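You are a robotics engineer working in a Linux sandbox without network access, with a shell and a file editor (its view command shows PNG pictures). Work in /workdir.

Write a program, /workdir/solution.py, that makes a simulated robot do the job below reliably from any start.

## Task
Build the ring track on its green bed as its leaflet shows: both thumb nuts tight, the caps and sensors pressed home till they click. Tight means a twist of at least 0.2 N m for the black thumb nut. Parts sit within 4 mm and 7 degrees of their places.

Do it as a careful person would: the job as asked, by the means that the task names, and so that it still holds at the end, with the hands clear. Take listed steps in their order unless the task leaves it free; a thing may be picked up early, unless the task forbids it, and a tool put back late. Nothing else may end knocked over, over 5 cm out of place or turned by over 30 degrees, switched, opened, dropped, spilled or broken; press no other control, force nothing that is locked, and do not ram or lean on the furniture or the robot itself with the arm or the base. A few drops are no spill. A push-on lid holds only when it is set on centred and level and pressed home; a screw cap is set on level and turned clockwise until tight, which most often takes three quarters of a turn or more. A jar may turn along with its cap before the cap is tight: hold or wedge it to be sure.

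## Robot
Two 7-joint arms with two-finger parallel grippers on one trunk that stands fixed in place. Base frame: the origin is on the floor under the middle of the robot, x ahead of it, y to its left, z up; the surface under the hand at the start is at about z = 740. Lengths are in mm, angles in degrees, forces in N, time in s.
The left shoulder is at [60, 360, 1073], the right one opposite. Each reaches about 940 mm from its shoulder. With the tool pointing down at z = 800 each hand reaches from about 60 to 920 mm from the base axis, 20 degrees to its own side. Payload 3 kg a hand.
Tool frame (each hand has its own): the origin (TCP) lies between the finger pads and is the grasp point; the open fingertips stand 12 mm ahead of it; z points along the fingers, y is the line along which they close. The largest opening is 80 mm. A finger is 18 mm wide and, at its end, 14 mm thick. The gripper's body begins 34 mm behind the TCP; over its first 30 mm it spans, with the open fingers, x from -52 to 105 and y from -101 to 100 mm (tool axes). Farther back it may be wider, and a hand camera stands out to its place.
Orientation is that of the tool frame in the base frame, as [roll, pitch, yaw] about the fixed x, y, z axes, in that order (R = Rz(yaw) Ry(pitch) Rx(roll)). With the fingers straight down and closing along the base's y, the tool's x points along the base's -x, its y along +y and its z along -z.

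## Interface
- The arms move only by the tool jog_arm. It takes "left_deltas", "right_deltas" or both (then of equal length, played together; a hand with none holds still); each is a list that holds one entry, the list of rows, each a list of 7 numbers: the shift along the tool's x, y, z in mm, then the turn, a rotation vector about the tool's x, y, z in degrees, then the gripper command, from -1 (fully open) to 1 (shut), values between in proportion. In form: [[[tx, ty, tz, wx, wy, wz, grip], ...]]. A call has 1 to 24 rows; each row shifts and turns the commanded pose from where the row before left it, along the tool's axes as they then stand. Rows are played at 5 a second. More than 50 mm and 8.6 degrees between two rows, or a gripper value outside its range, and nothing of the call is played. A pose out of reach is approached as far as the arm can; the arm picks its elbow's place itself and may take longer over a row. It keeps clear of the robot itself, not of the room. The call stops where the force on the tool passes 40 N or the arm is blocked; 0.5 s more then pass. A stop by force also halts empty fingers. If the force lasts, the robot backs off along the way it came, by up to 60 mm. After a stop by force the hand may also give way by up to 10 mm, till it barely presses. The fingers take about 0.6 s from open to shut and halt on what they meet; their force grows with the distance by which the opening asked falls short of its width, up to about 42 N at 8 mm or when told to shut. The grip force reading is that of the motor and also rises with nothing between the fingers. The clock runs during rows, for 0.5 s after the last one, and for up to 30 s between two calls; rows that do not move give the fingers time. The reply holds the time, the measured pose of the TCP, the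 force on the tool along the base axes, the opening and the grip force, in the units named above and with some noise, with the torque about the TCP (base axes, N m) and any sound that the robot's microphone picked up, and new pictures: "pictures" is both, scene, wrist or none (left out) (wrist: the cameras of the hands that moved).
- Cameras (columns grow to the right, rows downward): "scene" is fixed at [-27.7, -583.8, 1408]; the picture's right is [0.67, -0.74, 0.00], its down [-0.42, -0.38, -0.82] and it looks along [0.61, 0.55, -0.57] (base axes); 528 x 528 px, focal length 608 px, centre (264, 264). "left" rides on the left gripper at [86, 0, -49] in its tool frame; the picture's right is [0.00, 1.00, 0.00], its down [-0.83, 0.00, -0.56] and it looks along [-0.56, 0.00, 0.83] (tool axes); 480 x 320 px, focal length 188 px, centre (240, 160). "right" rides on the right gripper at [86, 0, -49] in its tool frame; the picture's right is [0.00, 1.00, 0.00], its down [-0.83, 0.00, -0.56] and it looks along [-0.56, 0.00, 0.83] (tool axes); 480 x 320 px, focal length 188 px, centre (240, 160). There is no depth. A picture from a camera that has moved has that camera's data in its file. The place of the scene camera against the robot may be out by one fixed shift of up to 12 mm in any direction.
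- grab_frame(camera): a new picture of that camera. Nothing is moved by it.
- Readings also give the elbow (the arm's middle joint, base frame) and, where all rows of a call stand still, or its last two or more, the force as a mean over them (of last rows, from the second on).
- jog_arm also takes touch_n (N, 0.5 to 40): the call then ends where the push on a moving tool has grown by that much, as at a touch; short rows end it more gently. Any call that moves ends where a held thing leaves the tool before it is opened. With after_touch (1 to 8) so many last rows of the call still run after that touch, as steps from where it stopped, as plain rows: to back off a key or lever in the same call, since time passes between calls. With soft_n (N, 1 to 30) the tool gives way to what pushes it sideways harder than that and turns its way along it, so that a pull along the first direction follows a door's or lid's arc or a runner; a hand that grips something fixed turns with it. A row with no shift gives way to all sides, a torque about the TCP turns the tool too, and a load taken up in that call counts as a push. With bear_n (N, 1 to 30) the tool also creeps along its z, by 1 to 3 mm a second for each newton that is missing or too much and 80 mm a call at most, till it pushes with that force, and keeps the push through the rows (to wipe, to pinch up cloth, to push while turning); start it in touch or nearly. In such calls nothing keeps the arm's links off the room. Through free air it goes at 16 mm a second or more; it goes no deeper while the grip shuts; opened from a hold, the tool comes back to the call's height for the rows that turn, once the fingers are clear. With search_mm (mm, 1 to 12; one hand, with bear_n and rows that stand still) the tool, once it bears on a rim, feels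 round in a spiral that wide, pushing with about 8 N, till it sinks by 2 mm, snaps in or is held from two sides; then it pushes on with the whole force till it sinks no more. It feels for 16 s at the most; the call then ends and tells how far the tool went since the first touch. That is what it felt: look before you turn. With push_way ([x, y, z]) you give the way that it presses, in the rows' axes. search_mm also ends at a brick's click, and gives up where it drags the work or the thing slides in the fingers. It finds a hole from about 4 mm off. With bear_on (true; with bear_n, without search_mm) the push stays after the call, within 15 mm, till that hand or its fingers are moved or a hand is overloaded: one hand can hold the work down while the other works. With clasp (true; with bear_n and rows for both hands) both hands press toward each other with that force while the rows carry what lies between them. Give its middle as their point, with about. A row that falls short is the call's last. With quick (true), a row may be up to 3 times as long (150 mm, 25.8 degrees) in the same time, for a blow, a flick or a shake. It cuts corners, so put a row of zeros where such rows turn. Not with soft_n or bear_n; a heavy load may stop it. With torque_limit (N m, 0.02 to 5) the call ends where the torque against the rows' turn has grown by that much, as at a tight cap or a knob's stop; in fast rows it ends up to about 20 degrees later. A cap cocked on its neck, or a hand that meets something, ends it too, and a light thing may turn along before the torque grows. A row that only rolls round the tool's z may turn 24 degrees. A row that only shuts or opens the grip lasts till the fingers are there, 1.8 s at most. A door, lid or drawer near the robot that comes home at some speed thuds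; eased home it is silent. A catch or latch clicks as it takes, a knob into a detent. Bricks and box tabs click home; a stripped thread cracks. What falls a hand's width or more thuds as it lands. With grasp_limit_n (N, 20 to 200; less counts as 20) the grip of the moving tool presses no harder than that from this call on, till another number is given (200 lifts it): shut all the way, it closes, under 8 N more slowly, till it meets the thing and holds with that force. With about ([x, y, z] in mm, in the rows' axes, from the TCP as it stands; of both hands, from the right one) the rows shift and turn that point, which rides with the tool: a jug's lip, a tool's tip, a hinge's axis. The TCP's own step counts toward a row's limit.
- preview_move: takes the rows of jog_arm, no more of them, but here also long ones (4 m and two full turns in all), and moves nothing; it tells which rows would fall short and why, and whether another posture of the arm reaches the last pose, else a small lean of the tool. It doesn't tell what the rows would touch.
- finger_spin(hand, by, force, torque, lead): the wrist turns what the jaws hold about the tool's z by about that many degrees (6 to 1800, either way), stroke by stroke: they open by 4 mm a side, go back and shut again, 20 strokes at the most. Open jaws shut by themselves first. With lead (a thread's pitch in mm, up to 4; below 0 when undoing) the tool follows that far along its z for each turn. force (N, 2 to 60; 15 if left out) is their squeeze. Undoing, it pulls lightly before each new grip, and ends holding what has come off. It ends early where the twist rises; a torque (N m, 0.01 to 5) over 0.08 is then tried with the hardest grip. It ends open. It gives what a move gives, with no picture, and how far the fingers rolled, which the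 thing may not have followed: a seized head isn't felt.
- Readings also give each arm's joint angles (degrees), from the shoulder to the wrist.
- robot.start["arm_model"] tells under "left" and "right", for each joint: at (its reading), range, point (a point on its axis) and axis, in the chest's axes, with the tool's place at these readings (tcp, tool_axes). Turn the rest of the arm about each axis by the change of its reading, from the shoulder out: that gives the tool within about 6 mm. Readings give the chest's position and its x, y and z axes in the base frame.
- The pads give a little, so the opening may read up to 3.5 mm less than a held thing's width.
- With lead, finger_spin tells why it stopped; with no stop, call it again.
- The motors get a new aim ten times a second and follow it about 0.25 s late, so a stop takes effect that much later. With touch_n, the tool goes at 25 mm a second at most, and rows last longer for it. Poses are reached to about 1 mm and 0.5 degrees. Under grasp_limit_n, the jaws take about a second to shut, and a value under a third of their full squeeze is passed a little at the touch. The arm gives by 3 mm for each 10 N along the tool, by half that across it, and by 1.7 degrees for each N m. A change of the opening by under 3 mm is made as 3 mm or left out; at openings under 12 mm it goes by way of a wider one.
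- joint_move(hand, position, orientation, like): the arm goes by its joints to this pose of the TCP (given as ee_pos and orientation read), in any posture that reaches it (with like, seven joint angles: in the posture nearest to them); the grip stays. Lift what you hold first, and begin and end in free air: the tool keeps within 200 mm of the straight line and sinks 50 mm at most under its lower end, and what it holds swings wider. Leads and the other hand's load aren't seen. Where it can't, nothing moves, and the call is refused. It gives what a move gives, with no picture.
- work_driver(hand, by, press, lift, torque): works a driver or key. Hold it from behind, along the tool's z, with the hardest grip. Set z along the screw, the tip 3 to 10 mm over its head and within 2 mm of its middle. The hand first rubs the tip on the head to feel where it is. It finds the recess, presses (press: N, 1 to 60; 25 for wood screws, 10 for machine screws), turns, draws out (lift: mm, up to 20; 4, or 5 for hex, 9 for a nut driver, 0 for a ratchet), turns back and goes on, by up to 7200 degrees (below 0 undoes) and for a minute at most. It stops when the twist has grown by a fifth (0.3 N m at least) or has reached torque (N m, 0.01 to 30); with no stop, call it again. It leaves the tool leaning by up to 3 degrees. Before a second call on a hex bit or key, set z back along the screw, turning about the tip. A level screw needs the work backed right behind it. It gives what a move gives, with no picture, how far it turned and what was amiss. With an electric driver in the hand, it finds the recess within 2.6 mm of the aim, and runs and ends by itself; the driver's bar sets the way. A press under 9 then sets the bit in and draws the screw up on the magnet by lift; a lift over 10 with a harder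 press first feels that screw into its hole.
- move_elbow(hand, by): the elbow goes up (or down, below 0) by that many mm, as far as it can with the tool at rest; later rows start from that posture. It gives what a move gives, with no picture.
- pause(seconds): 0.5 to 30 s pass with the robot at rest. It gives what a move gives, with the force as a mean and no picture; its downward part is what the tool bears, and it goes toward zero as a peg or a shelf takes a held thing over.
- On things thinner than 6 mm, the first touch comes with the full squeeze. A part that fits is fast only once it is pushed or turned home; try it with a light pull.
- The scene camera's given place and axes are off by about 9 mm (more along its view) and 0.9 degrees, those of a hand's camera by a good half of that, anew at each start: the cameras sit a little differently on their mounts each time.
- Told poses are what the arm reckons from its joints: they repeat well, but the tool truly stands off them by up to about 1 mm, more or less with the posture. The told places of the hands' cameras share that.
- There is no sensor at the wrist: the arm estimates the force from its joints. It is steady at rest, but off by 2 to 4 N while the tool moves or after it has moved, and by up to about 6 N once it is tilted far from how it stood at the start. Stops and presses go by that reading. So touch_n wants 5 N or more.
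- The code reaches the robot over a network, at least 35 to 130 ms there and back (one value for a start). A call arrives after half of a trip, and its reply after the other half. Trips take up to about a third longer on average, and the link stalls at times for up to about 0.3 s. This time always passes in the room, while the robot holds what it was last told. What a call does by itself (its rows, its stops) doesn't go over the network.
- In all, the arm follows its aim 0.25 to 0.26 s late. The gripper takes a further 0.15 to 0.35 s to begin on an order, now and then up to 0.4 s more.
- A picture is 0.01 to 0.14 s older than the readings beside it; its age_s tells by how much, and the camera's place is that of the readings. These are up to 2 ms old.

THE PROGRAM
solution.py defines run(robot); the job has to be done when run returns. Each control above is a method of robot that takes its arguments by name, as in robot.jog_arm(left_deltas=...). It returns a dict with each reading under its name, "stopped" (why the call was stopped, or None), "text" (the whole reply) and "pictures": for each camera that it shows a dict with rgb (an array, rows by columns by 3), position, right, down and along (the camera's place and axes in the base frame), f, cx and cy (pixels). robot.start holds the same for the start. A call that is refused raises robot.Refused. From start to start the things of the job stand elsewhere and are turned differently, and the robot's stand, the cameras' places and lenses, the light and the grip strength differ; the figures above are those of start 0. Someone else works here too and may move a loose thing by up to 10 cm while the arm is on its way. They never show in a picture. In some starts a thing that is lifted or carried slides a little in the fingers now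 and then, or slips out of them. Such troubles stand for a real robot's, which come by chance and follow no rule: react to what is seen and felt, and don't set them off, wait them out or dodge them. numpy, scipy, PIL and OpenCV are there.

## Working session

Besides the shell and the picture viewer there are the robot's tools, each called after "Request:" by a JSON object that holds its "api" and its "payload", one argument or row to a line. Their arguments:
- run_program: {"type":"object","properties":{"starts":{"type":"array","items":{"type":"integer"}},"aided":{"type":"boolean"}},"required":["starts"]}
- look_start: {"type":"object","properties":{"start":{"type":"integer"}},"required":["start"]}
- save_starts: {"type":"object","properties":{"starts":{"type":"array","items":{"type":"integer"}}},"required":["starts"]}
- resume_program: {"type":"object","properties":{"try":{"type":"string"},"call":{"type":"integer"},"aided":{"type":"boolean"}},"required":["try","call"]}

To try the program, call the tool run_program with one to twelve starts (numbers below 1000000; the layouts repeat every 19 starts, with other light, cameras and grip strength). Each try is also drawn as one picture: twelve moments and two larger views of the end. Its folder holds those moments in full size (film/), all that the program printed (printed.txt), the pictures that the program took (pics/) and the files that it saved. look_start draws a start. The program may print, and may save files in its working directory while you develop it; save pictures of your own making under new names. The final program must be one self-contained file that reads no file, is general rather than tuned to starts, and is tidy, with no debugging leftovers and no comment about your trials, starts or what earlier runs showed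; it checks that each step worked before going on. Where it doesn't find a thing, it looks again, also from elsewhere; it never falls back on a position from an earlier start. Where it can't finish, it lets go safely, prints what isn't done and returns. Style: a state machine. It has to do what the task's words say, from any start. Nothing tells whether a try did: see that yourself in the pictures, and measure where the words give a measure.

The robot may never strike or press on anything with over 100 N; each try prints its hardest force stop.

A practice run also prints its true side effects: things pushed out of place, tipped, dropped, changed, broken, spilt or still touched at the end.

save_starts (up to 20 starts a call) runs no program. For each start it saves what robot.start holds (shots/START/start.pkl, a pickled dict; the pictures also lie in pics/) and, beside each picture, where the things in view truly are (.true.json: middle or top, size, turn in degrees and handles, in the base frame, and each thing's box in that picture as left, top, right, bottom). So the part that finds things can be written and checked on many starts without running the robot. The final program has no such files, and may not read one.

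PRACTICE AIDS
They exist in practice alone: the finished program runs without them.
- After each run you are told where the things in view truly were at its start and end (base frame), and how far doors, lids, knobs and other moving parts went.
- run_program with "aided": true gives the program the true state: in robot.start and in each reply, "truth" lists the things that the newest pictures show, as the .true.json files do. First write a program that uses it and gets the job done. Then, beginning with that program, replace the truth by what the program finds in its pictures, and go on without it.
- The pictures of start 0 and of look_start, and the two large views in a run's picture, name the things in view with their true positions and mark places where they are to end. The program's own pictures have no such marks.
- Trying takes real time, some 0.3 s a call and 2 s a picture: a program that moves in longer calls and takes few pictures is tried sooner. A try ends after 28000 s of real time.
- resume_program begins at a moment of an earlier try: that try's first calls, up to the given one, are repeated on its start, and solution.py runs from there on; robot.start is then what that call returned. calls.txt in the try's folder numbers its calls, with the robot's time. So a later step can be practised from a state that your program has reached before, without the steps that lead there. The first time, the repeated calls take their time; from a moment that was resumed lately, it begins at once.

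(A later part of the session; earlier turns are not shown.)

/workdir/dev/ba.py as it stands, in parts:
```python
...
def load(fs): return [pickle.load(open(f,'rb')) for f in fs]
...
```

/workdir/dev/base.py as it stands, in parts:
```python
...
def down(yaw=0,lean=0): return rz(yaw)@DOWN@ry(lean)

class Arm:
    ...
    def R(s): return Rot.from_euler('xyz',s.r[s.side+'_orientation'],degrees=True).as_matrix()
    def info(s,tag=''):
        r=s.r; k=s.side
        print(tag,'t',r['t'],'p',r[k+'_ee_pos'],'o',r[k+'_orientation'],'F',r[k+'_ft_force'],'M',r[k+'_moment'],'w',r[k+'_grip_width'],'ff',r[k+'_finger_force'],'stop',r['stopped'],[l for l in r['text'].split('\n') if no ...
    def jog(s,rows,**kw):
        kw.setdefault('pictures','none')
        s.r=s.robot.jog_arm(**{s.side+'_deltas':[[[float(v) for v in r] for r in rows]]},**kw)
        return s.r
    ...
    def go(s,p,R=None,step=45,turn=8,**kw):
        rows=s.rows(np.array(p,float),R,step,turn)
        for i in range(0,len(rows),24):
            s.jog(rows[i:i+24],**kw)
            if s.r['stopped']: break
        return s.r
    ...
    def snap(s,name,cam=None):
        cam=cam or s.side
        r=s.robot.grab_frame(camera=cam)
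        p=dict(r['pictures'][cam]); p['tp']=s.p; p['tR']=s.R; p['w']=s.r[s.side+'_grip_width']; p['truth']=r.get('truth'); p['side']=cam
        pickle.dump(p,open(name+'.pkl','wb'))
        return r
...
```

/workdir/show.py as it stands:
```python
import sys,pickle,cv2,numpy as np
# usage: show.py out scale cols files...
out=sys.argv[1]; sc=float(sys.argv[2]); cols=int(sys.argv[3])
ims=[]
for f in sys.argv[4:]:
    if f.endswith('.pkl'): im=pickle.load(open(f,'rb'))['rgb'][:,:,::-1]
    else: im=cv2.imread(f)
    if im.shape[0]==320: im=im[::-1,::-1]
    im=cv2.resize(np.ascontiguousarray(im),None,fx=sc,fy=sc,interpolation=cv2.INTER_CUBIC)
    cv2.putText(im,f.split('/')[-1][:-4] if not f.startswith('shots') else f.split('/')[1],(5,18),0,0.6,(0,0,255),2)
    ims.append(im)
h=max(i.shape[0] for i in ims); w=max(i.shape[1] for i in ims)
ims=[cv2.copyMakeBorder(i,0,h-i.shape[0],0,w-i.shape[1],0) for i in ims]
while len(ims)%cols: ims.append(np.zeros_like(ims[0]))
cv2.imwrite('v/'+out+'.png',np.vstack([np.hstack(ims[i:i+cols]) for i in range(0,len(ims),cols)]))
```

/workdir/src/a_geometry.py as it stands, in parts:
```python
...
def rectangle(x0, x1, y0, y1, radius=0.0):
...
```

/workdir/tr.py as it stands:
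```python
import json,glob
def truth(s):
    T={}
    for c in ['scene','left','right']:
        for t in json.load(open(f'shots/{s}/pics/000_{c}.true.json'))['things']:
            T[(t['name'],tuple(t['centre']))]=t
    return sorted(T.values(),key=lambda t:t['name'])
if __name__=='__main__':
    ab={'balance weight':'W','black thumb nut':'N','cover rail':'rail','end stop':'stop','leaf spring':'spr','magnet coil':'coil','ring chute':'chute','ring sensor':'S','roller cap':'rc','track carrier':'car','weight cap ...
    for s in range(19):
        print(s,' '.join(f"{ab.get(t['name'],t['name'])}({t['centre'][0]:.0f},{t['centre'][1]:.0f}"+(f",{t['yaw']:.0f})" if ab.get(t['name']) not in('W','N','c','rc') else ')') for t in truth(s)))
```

View /workdir/v/a.png

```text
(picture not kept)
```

```bash
cd /workdir
cat > /tmp/t.py <<'E'
exec(open('/workdir/dev/fitcore.py').read())
import sys; sys.path.insert(0,'/workdir')
from tr import truth
# all parts in bed frame
im=np.full((520,1000,3),255,np.uint8)
col={'balance weight':(0,160,220),'black thumb nut':(0,0,0),'cover rail':(255,0,0),'end stop':(200,200,0),'leaf spring':(0,220,220),'magnet coil':(0,60,140),'ring chute':(140,140,140),'ring sensor':(0,120,255),'track carrier':(0,0,220),'weight cap':(120,0,120)}
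A=[]
for s in range(19):
    T=truth(s); sp=[t for t in T if t['name']=='leaf spring']; b=np.array(sp[1]['centre'][:2])+[22,180]
    if sp[1]['centre'][0]<sp[0]['centre'][0]: b=np.array(sp[0]['centre'][:2])+[22,180]
    d=pickle.load(open(f'/workdir/shots/{s}/start.pkl','rb'))
    print(s,b,'L',np.array(d['left_ee_pos'])-[*b,740],'R',np.array(d['right_ee_pos'])-[*b,740])
    for t in T:
        u=-(t['centre'][1]-b[1]); v=t['centre'][0]-b[0]
        P=cv2.boxPoints(((u+400,260-v),t['size'][:2],-(t['yaw']+90))); cv2.polylines(im,[P.astype(np.int32)],True,col.get(t['name'],(0,200,0)),1)
        if t['name'] in col: A.append((u,v))
cv2.rectangle(im,(289,229),(511,291),(0,120,0),2); cv2.imwrite('/workdir/v/a.png',im); print(np.min(A,0),np.max(A,0))
E
python3 /tmp/t.py
```

```text
0 [594. -10.] L [-187.7   67.8  310.1] R [ -93.3 -388.2  298.3]
1 [544.  90.] L [  8.9 225.1 344.9] R [  40.  -283.2  375.3]
2 [494. 140.] L [ 87.4  -5.4 332.3] R [  48.  -510.4  360. ]
3 [644. 140.] L [-194.3  122.8  313.6] R [ -49.8 -253.9  291.1]
4 [644. 140.] L [-164.6  114.1  272.3] R [ -48.3 -300.5  320.1]
5 [594. 140.] L [ 17.  138.9 361.9] R [-102.1 -356.8  323.5]
6 [544.  40.] L [ 67.7 202.1 314. ] R [  -9.9 -226.9  319.1]
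7 [644. -10.] L [-74.3 180.7 327. ] R [-147.5 -277.8  273.4]
8 [494.  40.] L [141.5 191.4 272.3] R [  98.7 -353.3  269.3]
9 [644.  90.] L [-58.1 188.2 334.3] R [-165.7 -307.3  367.4]
10 [494.  40.] L [  8.  218.6 313. ] R [  82.8 -280.1  321.8]
11 [544. 140.] L [ -1.4 157.  290.8] R [ -38.3 -332.9  291.5]
12 [594.  40.] L [ 70.7 114.  296.3] R [ -53.6 -357.6  292.6]
13 [644.  90.] L [-128.3   88.3  367.7] R [-134.2 -247.3  371.9]
14 [744. -10.] L [-258.7  194.5  343. ] R [-283.5 -243.6  340.1]
15 [644. -10.] L [ 22.8 181.9 339.9] R [ -91.2 -327.7  360. ]
16 [594.  40.] L [  6.9 164.6 285.5] R [  -6.9 -353.3  331.1]
17 [644. -10.] L [-81.4 134.5 349.2] R [-222.4 -284.6  318.7]
18 [544. -10.] L [-25.7 151.3 313.7] R [ -89.3 -233.1  319.9]
[-327. -194.] [412. 217.]
```

View /workdir/v/a.png

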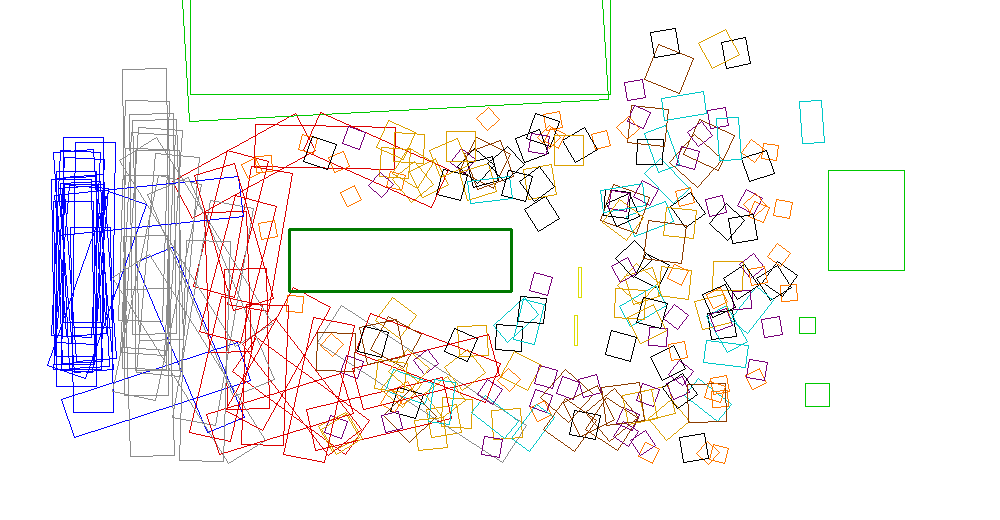

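```bash
cd /workdir; cat dev/base.py > solution.py; cat >> solution.py <<'E'

def run(robot):
    L=Arm(robot,'left'); R=Arm(robot,'right')
    def sn(A,n):
        A.jog([[0,0,0,0,0,0,A.grip]]); A.snap(n); print(n,A.r[A.side+'_joint angles'],A.r['stopped'])
    L.go([300,200,1080],down()); sn(L,'il'); R.go([300,-200,1080],down()); r=R.snap('ir')
    sp=max([t for t in r['truth'] if t['name']=='leaf spring'],key=lambda t:t['centre'][0]); b=np.array([sp['centre'][0]+22,sp['centre'][1]+180,740.])
    W=lambda u,v,z:b+[v,-u,z]
    R.go([300,-450,1030])
    for A,sg,us in((L,-1,(-70,-220)),(R,1,(80,230,380))):
        A.go(W(0,-20,200),down())
        for k,(u,v,z,yaw,lean) in enumerate([(0,-20,200,0,0),(0,-55,125,0,-22),(-20*sg,0,130,-60*sg,0),(0,10,140,0,20),(0,0,130,80*sg,0)]):
            A.go(W(u,v,z),down(yaw,lean)); sn(A,f'k{A.side[0]}{k}')
        A.go(W(0,-20,200),down())
        for u,v in [(u,70) for u in us]+[(u,-140) for u in us[::-1]]:
            A.go(W(u,v,180),down()); sn(A,f's{A.side[0]}_{u}_{v}')
        if A is L: L.go([300,400,1030]); L.info()
    if abs(b[0]-594)<9 and b[1]>130:
        print(robot.preview_move(right_deltas=[[[-100,0,0,0,0,90,-1],[0,700,0,0,0,0,-1]]]))
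        print(robot.preview_move(right_deltas=[[[-100,0,0,0,0,-90,-1]]]))
        for tgt in (W(94,0,120),W(0,0,120)):
            print(tgt)
            for k in range(4): R.go(tgt,down(20)); R.info()
            for k in range(2): R.jog([[0,0,0,0,0,0,-1]]); R.info('still')
    print('.'*3000)
E
```

```text
(no output)
```

Request:
{"api": "run_program", "payload": {
  "starts": [95,96,97,98,99,100,101,102,103,104],
  "aided": true
}}

```text
start 95: the program ran to its end; ended at 76 s after 71 calls; force stops 0; side effects: none; picture: runs/006_start95/film.png
truly, at the start (base frame, mm): leaf spring middle [524.0, -186.0, 780.0], turned -90.0 degrees; leaf spring middle [572.0, -190.0, 780.0], turned -90.0 degrees; magnet coil middle [689.0, -99.0, 760.0], turned 20.0 degrees; balance weight middle [433.0, -54.0, 749.0], turned -80.0 degrees; balance weight middle [570.0, -248.0, 749.0], turned -41.0 degrees; track carrier middle [707.0, 65.0, 768.0], turned -91.0 degrees; ring chute middle [643.0, 246.0, 750.0], turned -2.0 degrees; cover rail middle [464.0, 234.0, 744.0], turned -72.0 degrees; end stop middle [500.0, -336.0, 747.0], turned -7.0 degrees; weight cap middle [648.0, -326.0, 746.0], turned 102.0 degrees; weight cap middle [696.0, -298.0, 746.0], turned -16.0 degrees; black thumb nut middle [491.0, -278.0, 749.0], turned 117.0 degrees; black thumb nut middle [571.0, -384.0, 749.0], turned -147.0 degrees; ring sensor middle [703.0, -363.0, 748.0], turned -128.0 degrees; ring sensor middle [658.0, 39.0, 748.0], turned -63.0 degrees; bending roller middle [459.0, -427.0, 747.0], turned -90.0 degrees
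truly, at the end (base frame, mm): leaf spring middle [524.0, -186.0, 780.0], turned -90.0 degrees; leaf spring middle [572.0, -190.0, 780.0], turned -90.0 degrees; magnet coil middle [689.0, -99.0, 760.0], turned 20.0 degrees; balance weight middle [433.0, -54.0, 749.0], turned -80.0 degrees; balance weight middle [570.0, -248.0, 749.0], turned -41.0 degrees; track carrier middle [707.0, 65.0, 768.0], turned -91.0 degrees; ring chute middle [643.0, 246.0, 750.0], turned -2.0 degrees; cover rail middle [464.0, 234.0, 744.0], turned -72.0 degrees; end stop middle [500.0, -336.0, 747.0], turned -7.0 degrees; weight cap middle [648.0, -326.0, 746.0], turned 102.0 degrees; weight cap middle [696.0, -298.0, 746.0], turned -16.0 degrees; black thumb nut middle [491.0, -278.0, 749.0], turned 117.0 degrees; black thumb nut middle [571.0, -384.0, 749.0], turned -147.0 degrees; ring sensor middle [703.0, -363.0, 748.0], turned -128.0 degrees; ring sensor middle [658.0, 39.0, 748.0], turned -63.0 degrees; roller cap middle [529.0, -417.0, 746.0], turned -90.0 degrees
..............................................................................................................................................................................................................................................................................................................................................................................................................................................................................................................................................................................................................................................................................................................................................................................................................................................................................................................................................................................................................................................................................................................................................................................................................................................................................................................................................................................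.....................................................................................................................................................................................................................................................................................................................................................................................................................................................................................................................................................................................................................................................................................................................................................................................................................................................................................................................................................................................................................................................................................................................................................................................................................

start 96: the program ran to its end; ended at 70 s after 71 calls; force stops 0; side effects: none; picture: runs/006_start96/film.png
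truly, at the start (base frame, mm): leaf spring middle [474.0, -86.0, 780.0], turned -90.0 degrees; leaf spring middle [522.0, -90.0, 780.0], turned -90.0 degrees; magnet coil middle [389.0, -122.0, 760.0], turned -140.0 degrees; balance weight middle [391.0, 33.0, 749.0], turned 88.0 degrees; balance weight middle [486.0, 94.0, 749.0], turned -127.0 degrees; track carrier middle [565.0, 230.0, 768.0], turned 170.0 degrees; ring chute middle [574.0, 332.0, 750.0], turned 2.0 degrees; cover rail middle [484.0, 398.0, 744.0], turned -179.0 degrees; end stop middle [585.0, -160.0, 747.0], turned 21.0 degrees; weight cap middle [520.0, -51.0, 746.0], turned -16.0 degrees; weight cap middle [487.0, -186.0, 746.0], turned -126.0 degrees; black thumb nut middle [466.0, -19.0, 749.0], turned 86.0 degrees; black thumb nut middle [638.0, 14.0, 749.0], turned 49.0 degrees; ring sensor middle [592.0, -269.0, 748.0], turned -109.0 degrees; ring sensor middle [500.0, 195.0, 748.0], turned 176.0 degrees; ring track leaflet middle [806.0, 90.0, 873.0], turned -90.0 degrees
truly, at the end (base frame, mm): leaf spring middle [474.0, -86.0, 780.0], turned -90.0 degrees; leaf spring middle [522.0, -90.0, 780.0], turned -90.0 degrees; magnet coil middle [389.0, -122.0, 760.0], turned -140.0 degrees; balance weight middle [391.0, 33.0, 749.0], turned 88.0 degrees; balance weight middle [486.0, 94.0, 749.0], turned -127.0 degrees; track carrier middle [565.0, 230.0, 768.0], turned 170.0 degrees; ring chute middle [574.0, 332.0, 750.0], turned 2.0 degrees; cover rail middle [484.0, 398.0, 744.0], turned -179.0 degrees; end stop middle [585.0, -160.0, 747.0], turned 21.0 degrees; weight cap middle [520.0, -51.0, 746.0], turned -16.0 degrees; weight cap middle [487.0, -186.0, 746.0], turned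 -126.0 degrees; black thumb nut middle [466.0, -19.0, 749.0], turned 86.0 degrees; black thumb nut middle [638.0, 14.0, 749.0], turned 49.0 degrees; ring sensor middle [592.0, -269.0, 748.0], turned -109.0 degrees; ring sensor middle [500.0, 195.0, 748.0], turned 176.0 degrees; roller cap middle [479.0, -317.0, 746.0], turned -90.0 degrees
.........................................................................................................................................................................................................................................................................................................................................................................................................................................................................................................................................................................................................................................................................................................................................................................................................................................................................................................................................................................................................................................................................................................................................................................................................................................................................................................................................................................................................................................................................................................................................................................................................................................................................................................................................................................................................................................................................................................................................................................................................................................................................................................................................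..........................................................................................................................................................................................................................................................................................................................................................................................................................................................

start 97: the program ran to its end; ended at 70 s after 71 calls; force stops 0; side effects: none; picture: runs/006_start97/film.png
truly, at the start (base frame, mm): leaf spring middle [424.0, -36.0, 780.0], turned -90.0 degrees; leaf spring middle [472.0, -40.0, 780.0], turned -90.0 degrees; magnet coil middle [591.0, 55.0, 760.0], turned 154.0 degrees; balance weight middle [468.0, -103.0, 749.0], turned -162.0 degrees; balance weight middle [351.0, -117.0, 749.0], turned -76.0 degrees; track carrier middle [588.0, 296.0, 768.0], turned -61.0 degrees; ring chute middle [370.0, 118.0, 750.0], turned -123.0 degrees; cover rail middle [414.0, 350.0, 744.0], turned -157.0 degrees; end stop middle [573.0, -127.0, 747.0], turned -47.0 degrees; weight cap middle [552.0, -210.0, 746.0], turned -27.0 degrees; weight cap middle [417.0, -118.0, 746.0], turned 87.0 degrees; black thumb nut middle [701.0, -196.0, 749.0], turned 11.0 degrees; black thumb nut middle [429.0, -182.0, 749.0], turned -172.0 degrees; ring sensor middle [301.0, -168.0, 748.0], turned 49.0 degrees; ring sensor middle [375.0, -216.0, 748.0], turned 27.0 degrees; ring track leaflet middle [756.0, 140.0, 873.0], turned -90.0 degrees
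truly, at the end (base frame, mm): leaf spring middle [424.0, -36.0, 780.0], turned -90.0 degrees; leaf spring middle [472.0, -40.0, 780.0], turned -90.0 degrees; magnet coil middle [591.0, 55.0, 760.0], turned 154.0 degrees; balance weight middle [468.0, -103.0, 749.0], turned -162.0 degrees; balance weight middle [351.0, -117.0, 749.0], turned -76.0 degrees; track carrier middle [588.0, 296.0, 768.0], turned -61.0 degrees; ring chute middle [370.0, 118.0, 750.0], turned -123.0 degrees; cover rail middle [414.0, 350.0, 744.0], turned -157.0 degrees; end stop middle [573.0, -127.0, 747.0], turned -47.0 degrees; weight cap middle [552.0, -210.0, 746.0], turned -27.0 degrees; weight cap middle [417.0, -118.0, 746.0], turned 87.0 degrees; black thumb nut middle [701.0, -196.0, 749.0], turned 11.0 degrees; black thumb nut middle [429.0, -182.0, 749.0], turned -172.0 degrees; ring sensor middle [301.0, -168.0, 748.0], turned 49.0 degrees; ring sensor middle [375.0, -216.0, 748.0], turned 27.0 degrees; roller cap middle [429.0, -267.0, 746.0], turned -90.0 degrees
............................................................................................................................................................................................................................................................................................................................................................................................................................................................................................................................................................................................................................................................................................................................................................................................................................................................................................................................................................................................................................................................................................................................................................................................................................................................................................................................................................................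.......................................................................................................................................................................................................................................................................................................................................................................................................................................................................................................................................................................................................................................................................................................................................................................................................................................................................................................................................................................................................................................................................................................................................................................................................................

start 98: the program ran to its end; ended at 72 s after 71 calls; force stops 0; side effects: none; picture: runs/006_start98/film.png
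truly, at the start (base frame, mm): leaf spring middle [574.0, -36.0, 780.0], turned -90.0 degrees; leaf spring middle [622.0, -40.0, 780.0], turned -90.0 degrees; magnet coil middle [759.0, -169.0, 760.0], turned 155.0 degrees; balance weight middle [726.0, 111.0, 749.0], turned -153.0 degrees; balance weight middle [480.0, 33.0, 749.0], turned -176.0 degrees; track carrier middle [565.0, 293.0, 768.0], turned 1.0 degrees; ring chute middle [680.0, 387.0, 750.0], turned 1.0 degrees; cover rail middle [660.0, 464.0, 744.0], turned -3.0 degrees; end stop middle [575.0, -187.0, 747.0], turned -60.0 degrees; weight cap middle [537.0, 188.0, 746.0], turned 162.0 degrees; weight cap middle [516.0, -28.0, 746.0], turned -109.0 degrees; black thumb nut middle [758.0, 8.0, 749.0], turned -160.0 degrees; black thumb nut middle [633.0, -112.0, 749.0], turned -27.0 degrees; ring sensor middle [742.0, 201.0, 748.0], turned -71.0 degrees; ring sensor middle [699.0, -215.0, 748.0], turned 44.0 degrees; roller cap middle [579.0, -267.0, 746.0], turned -90.0 degrees
truly, at the end (base frame, mm): leaf spring middle [574.0, -36.0, 780.0], turned -90.0 degrees; leaf spring middle [622.0, -40.0, 780.0], turned -90.0 degrees; magnet coil middle [759.0, -169.0, 760.0], turned 155.0 degrees; balance weight middle [726.0, 111.0, 749.0], turned -153.0 degrees; balance weight middle [480.0, 33.0, 749.0], turned -176.0 degrees; track carrier middle [565.0, 293.0, 768.0], turned 1.0 degrees; ring chute middle [680.0, 387.0, 750.0], turned 1.0 degrees; cover rail middle [660.0, 464.0, 744.0], turned -3.0 degrees; end stop middle [575.0, -187.0, 747.0], turned -60.0 degrees; weight cap middle [537.0, 188.0, 746.0], turned 162.0 degrees; weight cap middle [516.0, -28.0, 746.0], turned -109.0 degrees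; black thumb nut middle [758.0, 8.0, 749.0], turned -160.0 degrees; black thumb nut middle [633.0, -112.0, 749.0], turned -27.0 degrees; ring sensor middle [742.0, 201.0, 748.0], turned -71.0 degrees; ring sensor middle [699.0, -215.0, 748.0], turned 44.0 degrees; roller cap middle [579.0, -267.0, 746.0], turned -90.0 degrees
.......................................................................................................................................................................................................................................................................................................................................................................................................................................................................................................................................................................................................................................................................................................................................................................................................................................................................................................................................................................................................................................................................................................................................................................................................................................................................................................................................................................................................................................................................................................................................................................................................................................................................................................................................................................................................................................................................................................................................................................................................................................................................................................................................................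............................................................................................................................................................................................................................................................................................................................................................................................................................................

start 99: the program ran to its end; ended at 71 s after 71 calls; force stops 0; side effects: none; picture: runs/006_start99/film.png
truly, at the start (base frame, mm): leaf spring middle [574.0, -36.0, 780.0], turned -90.0 degrees; leaf spring middle [622.0, -40.0, 780.0], turned -90.0 degrees; magnet coil middle [835.0, -129.0, 760.0], turned 67.0 degrees; balance weight middle [563.0, 67.0, 749.0], turned -178.0 degrees; balance weight middle [621.0, -135.0, 749.0], turned -97.0 degrees; track carrier middle [508.0, 239.0, 768.0], turned -126.0 degrees; ring chute middle [639.0, 372.0, 750.0], turned -5.0 degrees; cover rail middle [625.0, 459.0, 744.0], turned -5.0 degrees; end stop middle [487.0, 45.0, 747.0], turned 141.0 degrees; weight cap middle [634.0, -84.0, 746.0], turned 28.0 degrees; weight cap middle [485.0, -88.0, 746.0], turned -113.0 degrees; black thumb nut middle [719.0, 88.0, 749.0], turned -15.0 degrees; black thumb nut middle [690.0, -2.0, 749.0], turned 32.0 degrees; ring sensor middle [511.0, 135.0, 748.0], turned -56.0 degrees; ring sensor middle [723.0, 144.0, 748.0], turned 75.0 degrees; bending roller middle [509.0, -277.0, 747.0], turned -90.0 degrees
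truly, at the end (base frame, mm): leaf spring middle [574.0, -36.0, 780.0], turned -90.0 degrees; leaf spring middle [622.0, -40.0, 780.0], turned -90.0 degrees; magnet coil middle [835.0, -129.0, 760.0], turned 67.0 degrees; balance weight middle [563.0, 67.0, 749.0], turned -178.0 degrees; balance weight middle [621.0, -135.0, 749.0], turned -97.0 degrees; track carrier middle [508.0, 239.0, 768.0], turned -126.0 degrees; ring chute middle [639.0, 372.0, 750.0], turned -5.0 degrees; cover rail middle [625.0, 459.0, 744.0], turned -5.0 degrees; end stop middle [487.0, 45.0, 747.0], turned 141.0 degrees; weight cap middle [634.0, -84.0, 746.0], turned 28.0 degrees; weight cap middle [485.0, -88.0, 746.0], turned -113.0 degrees; black thumb nut middle [719.0, 88.0, 749.0], turned -15.0 degrees; black thumb nut middle [690.0, -2.0, 749.0], turned 32.0 degrees; ring sensor middle [511.0, 135.0, 748.0], turned -56.0 degrees; ring sensor middle [723.0, 144.0, 748.0], turned 75.0 degrees; roller cap middle [579.0, -267.0, 746.0], turned -90.0 degrees
.........................................................................................................................................................................................................................................................................................................................................................................................................................................................................................................................................................................................................................................................................................................................................................................................................................................................................................................................................................................................................................................................................................................................................................................................................................................................................................................................................................................................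..........................................................................................................................................................................................................................................................................................................................................................................................................................................................................................................................................................................................................................................................................................................................................................................................................................................................................................................................................................................................................................................................................................................................................................................................................

start 100: the program ran to its end; ended at 91 s after 85 calls; force stops 0; side effects: none; picture: runs/006_start100/film.png
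truly, at the start (base frame, mm): leaf spring middle [524.0, -36.0, 780.0], turned -90.0 degrees; leaf spring middle [572.0, -40.0, 780.0], turned -90.0 degrees; magnet coil middle [645.0, -85.0, 760.0], turned -20.0 degrees; balance weight middle [578.0, -188.0, 749.0], turned 89.0 degrees; balance weight middle [714.0, 144.0, 749.0], turned -24.0 degrees; track carrier middle [496.0, 112.0, 768.0], turned -111.0 degrees; ring chute middle [567.0, 329.0, 750.0], turned 23.0 degrees; cover rail middle [579.0, 455.0, 744.0], turned -177.0 degrees; end stop middle [548.0, -103.0, 747.0], turned -150.0 degrees; weight cap middle [459.0, -108.0, 746.0], turned -109.0 degrees; weight cap middle [736.0, -178.0, 746.0], turned 7.0 degrees; black thumb nut middle [682.0, 57.0, 749.0], turned -75.0 degrees; black thumb nut middle [632.0, -187.0, 749.0], turned 138.0 degrees; ring sensor middle [717.0, -9.0, 748.0], turned 135.0 degrees; ring sensor middle [714.0, -61.0, 748.0], turned 17.0 degrees; ring track leaflet middle [856.0, 140.0, 873.0], turned -90.0 degrees
truly, at the end (base frame, mm): leaf spring middle [524.0, -36.0, 780.0], turned -90.0 degrees; leaf spring middle [572.0, -40.0, 780.0], turned -90.0 degrees; magnet coil middle [645.0, -85.0, 760.0], turned -20.0 degrees; balance weight middle [578.0, -188.0, 749.0], turned 89.0 degrees; balance weight middle [714.0, 144.0, 749.0], turned -24.0 degrees; track carrier middle [496.0, 112.0, 768.0], turned -111.0 degrees; ring chute middle [567.0, 329.0, 750.0], turned 23.0 degrees; cover rail middle [579.0, 455.0, 744.0], turned -177.0 degrees; end stop middle [548.0, -103.0, 747.0], turned -150.0 degrees; weight cap middle [459.0, -108.0, 746.0], turned -109.0 degrees; weight cap middle [736.0, -178.0, 746.0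], turned 7.0 degrees; black thumb nut middle [682.0, 57.0, 749.0], turned -75.0 degrees; black thumb nut middle [632.0, -187.0, 749.0], turned 138.0 degrees; ring sensor middle [717.0, -9.0, 748.0], turned 135.0 degrees; ring sensor middle [714.0, -61.0, 748.0], turned 17.0 degrees; ring track leaflet middle [856.0, 140.0, 873.0], turned -90.0 degrees
.............................................................................................................................................................................................................................................................................................................................................................................................................................................................................................................................................................................................................................................................................................................................................................................................................................................................................................................................................................................................................................................................................................................................................................................................................................................................................................................................................................................................................................................................................................................................................................................................................................................................................................................................................................................................................................................................................................................................................................................................................................................................................................................................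......................................................................................................................................................................................................................................................................................................................................................................................................................................................................

start 101: the program ran to its end; ended at 76 s after 71 calls; force stops 0; side effects: none; picture: runs/006_start101/film.png
truly, at the start (base frame, mm): leaf spring middle [474.0, -136.0, 780.0], turned -90.0 degrees; leaf spring middle [522.0, -140.0, 780.0], turned -90.0 degrees; magnet coil middle [393.0, -149.0, 760.0], turned 26.0 degrees; balance weight middle [384.0, -229.0, 749.0], turned 129.0 degrees; balance weight middle [622.0, -100.0, 749.0], turned 9.0 degrees; track carrier middle [435.0, 214.0, 768.0], turned -13.0 degrees; ring chute middle [545.0, 294.0, 750.0], turned -1.0 degrees; cover rail middle [574.0, 357.0, 744.0], turned 0.0 degrees; end stop middle [655.0, -222.0, 747.0], turned -70.0 degrees; weight cap middle [643.0, -23.0, 746.0], turned 142.0 degrees; weight cap middle [377.0, 104.0, 746.0], turned -108.0 degrees; black thumb nut middle [761.0, -225.0, 749.0], turned -80.0 degrees; black thumb nut middle [401.0, 33.0, 749.0], turned 73.0 degrees; ring sensor middle [459.0, 108.0, 748.0], turned -133.0 degrees; ring sensor middle [424.0, -69.0, 748.0], turned 47.0 degrees; ring track leaflet middle [790.0, 46.0, 873.0], turned -87.0 degrees
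truly, at the end (base frame, mm): leaf spring middle [474.0, -136.0, 780.0], turned -90.0 degrees; leaf spring middle [522.0, -140.0, 780.0], turned -90.0 degrees; magnet coil middle [393.0, -149.0, 760.0], turned 26.0 degrees; balance weight middle [384.0, -229.0, 749.0], turned 129.0 degrees; balance weight middle [622.0, -100.0, 749.0], turned 9.0 degrees; track carrier middle [435.0, 214.0, 768.0], turned -13.0 degrees; ring chute middle [545.0, 294.0, 750.0], turned -1.0 degrees; cover rail middle [574.0, 357.0, 744.0], turned 0.0 degrees; end stop middle [655.0, -222.0, 747.0], turned -70.0 degrees; weight cap middle [643.0, -23.0, 746.0], turned 142.0 degrees; weight cap middle [377.0, 104.0, 746.0], turned -108.0 degrees; black thumb nut middle [761.0, -225.0, 749.0], turned -80.0 degrees; black thumb nut middle [401.0, 33.0, 749.0], turned 73.0 degrees; ring sensor middle [459.0, 108.0, 748.0], turned -133.0 degrees; ring sensor middle [424.0, -69.0, 748.0], turned 47.0 degrees; roller cap middle [479.0, -367.0, 746.0], turned -90.0 degrees
....................................................................................................................................................................................................................................................................................................................................................................................................................................................................................................................................................................................................................................................................................................................................................................................................................................................................................................................................................................................................................................................................................................................................................................................................................................................................................................................................................................................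...............................................................................................................................................................................................................................................................................................................................................................................................................................................................................................................................................................................................................................................................................................................................................................................................................................................................................................................................................................................................................................................................................................................................................................................................................

start 102: the program ran to its end; ended at 73 s after 71 calls; force stops 0; side effects: none; picture: runs/006_start102/film.png
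truly, at the start (base frame, mm): leaf spring middle [574.0, -186.0, 780.0], turned -90.0 degrees; leaf spring middle [622.0, -190.0, 780.0], turned -90.0 degrees; magnet coil middle [562.0, -6.0, 760.0], turned 61.0 degrees; balance weight middle [722.0, -23.0, 749.0], turned 39.0 degrees; balance weight middle [592.0, -323.0, 749.0], turned -75.0 degrees; track carrier middle [680.0, 159.0, 768.0], turned 166.0 degrees; ring chute middle [725.0, 244.0, 750.0], turned -179.0 degrees; cover rail middle [653.0, 310.0, 744.0], turned -3.0 degrees; end stop middle [504.0, -318.0, 747.0], turned -38.0 degrees; weight cap middle [503.0, -151.0, 746.0], turned -107.0 degrees; weight cap middle [512.0, -100.0, 746.0], turned 57.0 degrees; black thumb nut middle [700.0, -227.0, 749.0], turned 174.0 degrees; black thumb nut middle [479.0, -195.0, 749.0], turned 79.0 degrees; ring sensor middle [611.0, -399.0, 748.0], turned 92.0 degrees; ring sensor middle [695.0, -393.0, 748.0], turned 79.0 degrees; roller cap middle [579.0, -417.0, 746.0], turned -90.0 degrees
truly, at the end (base frame, mm): leaf spring middle [574.0, -186.0, 780.0], turned -90.0 degrees; leaf spring middle [622.0, -190.0, 780.0], turned -90.0 degrees; magnet coil middle [562.0, -6.0, 760.0], turned 61.0 degrees; balance weight middle [722.0, -23.0, 749.0], turned 39.0 degrees; balance weight middle [592.0, -323.0, 749.0], turned -75.0 degrees; track carrier middle [680.0, 159.0, 768.0], turned 166.0 degrees; ring chute middle [725.0, 244.0, 750.0], turned -179.0 degrees; cover rail middle [653.0, 310.0, 744.0], turned -3.0 degrees; end stop middle [504.0, -318.0, 747.0], turned -38.0 degrees; weight cap middle [503.0, -151.0, 746.0], turned -107.0 degrees; weight cap middle [512.0, -100.0, 746.0], turned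 57.0 degrees; black thumb nut middle [700.0, -227.0, 749.0], turned 174.0 degrees; black thumb nut middle [479.0, -195.0, 749.0], turned 79.0 degrees; ring sensor middle [611.0, -399.0, 748.0], turned 92.0 degrees; ring sensor middle [695.0, -393.0, 748.0], turned 79.0 degrees; roller cap middle [579.0, -417.0, 746.0], turned -90.0 degrees
.........................................................................................................................................................................................................................................................................................................................................................................................................................................................................................................................................................................................................................................................................................................................................................................................................................................................................................................................................................................................................................................................................................................................................................................................................................................................................................................................................................................................................................................................................................................................................................................................................................................................................................................................................................................................................................................................................................................................................................................................................................................................................................................................................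..........................................................................................................................................................................................................................................................................................................................................................................................................................................................

start 103: the program ran to its end; ended at 67 s after 71 calls; force stops 0; side effects: none; picture: runs/006_start103/film.png
truly, at the start (base frame, mm): leaf spring middle [424.0, -136.0, 780.0], turned -90.0 degrees; leaf spring middle [472.0, -140.0, 780.0], turned -90.0 degrees; magnet coil middle [593.0, -256.0, 760.0], turned 138.0 degrees; balance weight middle [450.0, -190.0, 749.0], turned -92.0 degrees; balance weight middle [322.0, 101.0, 749.0], turned -61.0 degrees; track carrier middle [594.0, 64.0, 768.0], turned -114.0 degrees; ring chute middle [512.0, 244.0, 750.0], turned 32.0 degrees; cover rail middle [490.0, 364.0, 744.0], turned 0.0 degrees; end stop middle [367.0, 31.0, 747.0], turned -20.0 degrees; weight cap middle [307.0, -52.0, 746.0], turned -9.0 degrees; weight cap middle [366.0, -238.0, 746.0], turned 25.0 degrees; black thumb nut middle [568.0, -77.0, 749.0], turned -15.0 degrees; black thumb nut middle [544.0, -183.0, 749.0], turned 24.0 degrees; ring sensor middle [301.0, -209.0, 748.0], turned -25.0 degrees; ring sensor middle [602.0, -330.0, 748.0], turned 83.0 degrees; wire former middle [534.0, -426.0, 751.0], turned -90.0 degrees
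truly, at the end (base frame, mm): leaf spring middle [424.0, -136.0, 780.0], turned -90.0 degrees; leaf spring middle [472.0, -140.0, 780.0], turned -90.0 degrees; magnet coil middle [593.0, -256.0, 760.0], turned 138.0 degrees; balance weight middle [450.0, -190.0, 749.0], turned -92.0 degrees; balance weight middle [322.0, 101.0, 749.0], turned -61.0 degrees; track carrier middle [594.0, 64.0, 768.0], turned -114.0 degrees; ring chute middle [512.0, 244.0, 750.0], turned 32.0 degrees; cover rail middle [490.0, 364.0, 744.0], turned 0.0 degrees; end stop middle [367.0, 31.0, 747.0], turned -20.0 degrees; weight cap middle [307.0, -52.0, 746.0], turned -9.0 degrees; weight cap middle [366.0, -238.0, 746.0], turned 25.0 degrees; black thumb nut middle [568.0, -77.0, 749.0], turned -15.0 degrees; black thumb nut middle [544.0, -183.0, 749.0], turned 24.0 degrees; ring sensor middle [301.0, -209.0, 748.0], turned -25.0 degrees; ring sensor middle [602.0, -330.0, 748.0], turned 83.0 degrees; roller cap middle [429.0, -367.0, 746.0], turned -90.0 degrees
....................................................................................................................................................................................................................................................................................................................................................................................................................................................................................................................................................................................................................................................................................................................................................................................................................................................................................................................................................................................................................................................................................................................................................................................................................................................................................................................................................................................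...............................................................................................................................................................................................................................................................................................................................................................................................................................................................................................................................................................................................................................................................................................................................................................................................................................................................................................................................................................................................................................................................................................................................................................................................................

start 104: the program ran to its end; ended at 74 s after 71 calls; force stops 0; side effects: none; picture: runs/006_start104/film.png
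truly, at the start (base frame, mm): leaf spring middle [574.0, -86.0, 780.0], turned -90.0 degrees; leaf spring middle [622.0, -90.0, 780.0], turned -90.0 degrees; magnet coil middle [508.0, -77.0, 760.0], turned 49.0 degrees; balance weight middle [756.0, 81.0, 749.0], turned 87.0 degrees; balance weight middle [722.0, 12.0, 749.0], turned -74.0 degrees; track carrier middle [490.0, 111.0, 768.0], turned 103.0 degrees; ring chute middle [591.0, 277.0, 750.0], turned -10.0 degrees; cover rail middle [619.0, 393.0, 744.0], turned -19.0 degrees; end stop middle [584.0, -26.0, 747.0], turned 42.0 degrees; weight cap middle [461.0, -153.0, 746.0], turned 123.0 degrees; weight cap middle [703.0, -129.0, 746.0], turned 81.0 degrees; black thumb nut middle [625.0, -290.0, 749.0], turned 145.0 degrees; black thumb nut middle [759.0, -90.0, 749.0], turned 121.0 degrees; ring sensor middle [707.0, -195.0, 748.0], turned 13.0 degrees; ring sensor middle [760.0, 182.0, 748.0], turned 76.0 degrees; bending roller middle [509.0, -327.0, 747.0], turned -90.0 degrees
truly, at the end (base frame, mm): leaf spring middle [574.0, -86.0, 780.0], turned -90.0 degrees; leaf spring middle [622.0, -90.0, 780.0], turned -90.0 degrees; magnet coil middle [508.0, -77.0, 760.0], turned 49.0 degrees; balance weight middle [756.0, 81.0, 749.0], turned 87.0 degrees; balance weight middle [722.0, 12.0, 749.0], turned -74.0 degrees; track carrier middle [490.0, 111.0, 768.0], turned 103.0 degrees; ring chute middle [591.0, 277.0, 750.0], turned -10.0 degrees; cover rail middle [619.0, 393.0, 744.0], turned -19.0 degrees; end stop middle [584.0, -26.0, 747.0], turned 42.0 degrees; weight cap middle [461.0, -153.0, 746.0], turned 123.0 degrees; weight cap middle [703.0, -129.0, 746.0], turned 81.0 degrees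; black thumb nut middle [625.0, -290.0, 749.0], turned 145.0 degrees; black thumb nut middle [759.0, -90.0, 749.0], turned 121.0 degrees; ring sensor middle [707.0, -195.0, 748.0], turned 13.0 degrees; ring sensor middle [760.0, 182.0, 748.0], turned 76.0 degrees; roller cap middle [631.0, -207.0, 746.0], turned -80.0 degrees
.......................................................................................................................................................................................................................................................................................................................................................................................................................................................................................................................................................................................................................................................................................................................................................................................................................................................................................................................................................................................................................................................................................................................................................................................................................................................................................................................................................................................................................................................................................................................................................................................................................................................................................................................................................................................................................................................................................................................................................................................................................................................................................................................................................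............................................................................................................................................................................................................................................................................................................................................................................................................................................
```

```bash
cd /workdir
cut -c1-420 runs/006_start100/printed.txt | grep -v '^\.\.' | sed 's/ M \[.*//' | grep -v "^s[lr]_.*_70"; python3 show.py a 1 4 runs/006_start{95,96,97,98}/sl_-220_-140.pkl runs/006_start{99,100,101,102}/sr_380_-140.pkl runs/006_start{103,104,95,96}/sr_230_70.pkl
```

```text
il [19.5, -51.0, 12.5, 159.5, 10.3, 71.2, 24.3] None
kl0 [10.2, 11.8, 13.2, 124.5, -4.0, 43.6, 26.1] None
kl1 [32.0, 14.9, -11.6, 140.5, -46.9, 6.3, 67.1] None
kl2 [24.0, 22.9, 0.3, 119.8, -0.6, 37.4, 84.7] None
kl3 [9.3, 31.3, 12.1, 102.0, 0.8, 66.4, 20.4] None
kl4 [-0.4, 23.7, 22.8, 121.0, -15.0, 38.0, -47.7] None
sl_-220_-140 [-6.0, -10.9, 6.4, 156.6, 2.3, 34.3, -1.9] None
sl_-70_-140 [2.9, -6.4, 18.3, 151.5, 3.4, 34.7, 18.3] None
 t 42.0 p [298.6, 398.7, 1030.1] o [-179.7, 0.2, 179.9] F [0.1, 0.1, -1.9]
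kr0 [34.2, 38.0, 13.0, 83.7, -9.4, 59.3, 49.1] None
kr1 [48.5, 35.0, -1.0, 104.0, -32.5, 30.0, 74.9] None
kr2 [43.2, 48.7, 1.6, 74.8, -1.5, 56.6, 104.5] None
kr3 [31.4, 62.9, 16.3, 47.7, -1.3, 85.6, 41.4] None
kr4 [25.5, 48.6, 23.9, 79.5, -21.6, 56.5, -25.6] None
sr_380_-140 [8.5, -7.9, 8.7, 153.3, 2.1, 34.7, 15.5] None
sr_230_-140 [16.1, 2.3, 18.3, 141.2, -1.2, 36.8, 35.5] None
sr_80_-140 [25.9, 17.2, 21.5, 121.3, -9.6, 42.7, 53.3] None
{'stopped': None, 'text': 'right hand would fall short: row 2 (row 2: joint 7 at its end (1 is at the shoulder); short by 506.0 mm and 0.0 degrees; no clear posture reaches the last pose from here)', 'right hand would fall short': 'row 2 (row 2: joint 7 at its end (1 is at the shoulder); short by 506.0 mm and 0.0 degrees; no clear posture reaches the last pose from here)', 'truth': [{'name': 'leaf spring', 'centre': 
{'stopped': None, 'text': 'every row is in reach', 'every row is in reach': '', 'truth': [{'name': 'leaf spring', 'centre': [524.0, -36.0, 780.0], 'size': [3.0, 30.0, 68.0], 'yaw': -90.0, 'tilt': 3, 'foot_top_z': [746.0, 814.0]}, {'name': 'leaf spring', 'centre': [572.0, -40.0, 780.0], 'size': [3.0, 30.0, 68.0], 'yaw': -90.0, 'tilt': 3, 'foot_top_z': [746.0, 814.0]}, {'name': 'magnet coil', 'centre': [645.0, -85.0, 7
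[594.  46. 860.]
 t 81.7 p [594.7, 44.6, 860.1] o [179.8, -0.1, -160.4] F [-0.9, -0.9, 0.6]
 t 82.5 p [593.5, 46.6, 860.4] o [179.8, -0.1, -159.9] F [-0.4, -0.6, 0.9]
 t 83.4 p [593.1, 46.4, 859.4] o [-179.9, 0.2, -159.9] F [-2.0, -0.3, 0.8]
 t 84.2 p [594.7, 46.0, 859.6] o [-179.9, 0.2, -159.9] F [-1.4, -0.2, -0.4]
still t 85.1 p [594.6, 46.1, 859.6] o [-179.9, 0.2, -159.9] F [-1.3, -0.3, -0.4]
still t 85.9 p [594.7, 46.0, 859.6] o [-179.9, 0.2, -159.9] F [-1.4, -0.2, -0.3]
[594. 140. 860.]
 t 87.2 p [594.1, 139.5, 859.7] o [-179.7, -0.6, -159.9] F [-1.8, -0.8, 0.8]
 t 88.0 p [593.9, 140.3, 861.0] o [179.8, 0.5, -160.2] F [-1.1, -0.7, 0.9]
 t 88.8 p [594.1, 140.1, 859.2] o [179.9, -0.3, -160.2] F [0.2, -2.2, 0.1]
 t 89.6 p [594.1, 140.0, 859.3] o [-179.7, 0.1, -159.7] F [-1.0, -1.7, 1.3]
still t 90.4 p [594.2, 140.0, 859.3] o [-179.8, 0.1, -159.7] F [-0.8, -1.7, 1.2]
still t 91.3 p [594.2, 140.0, 859.3] o [-179.8, 0.1, -159.7] F [-1.0, -1.7, 1.5]
```

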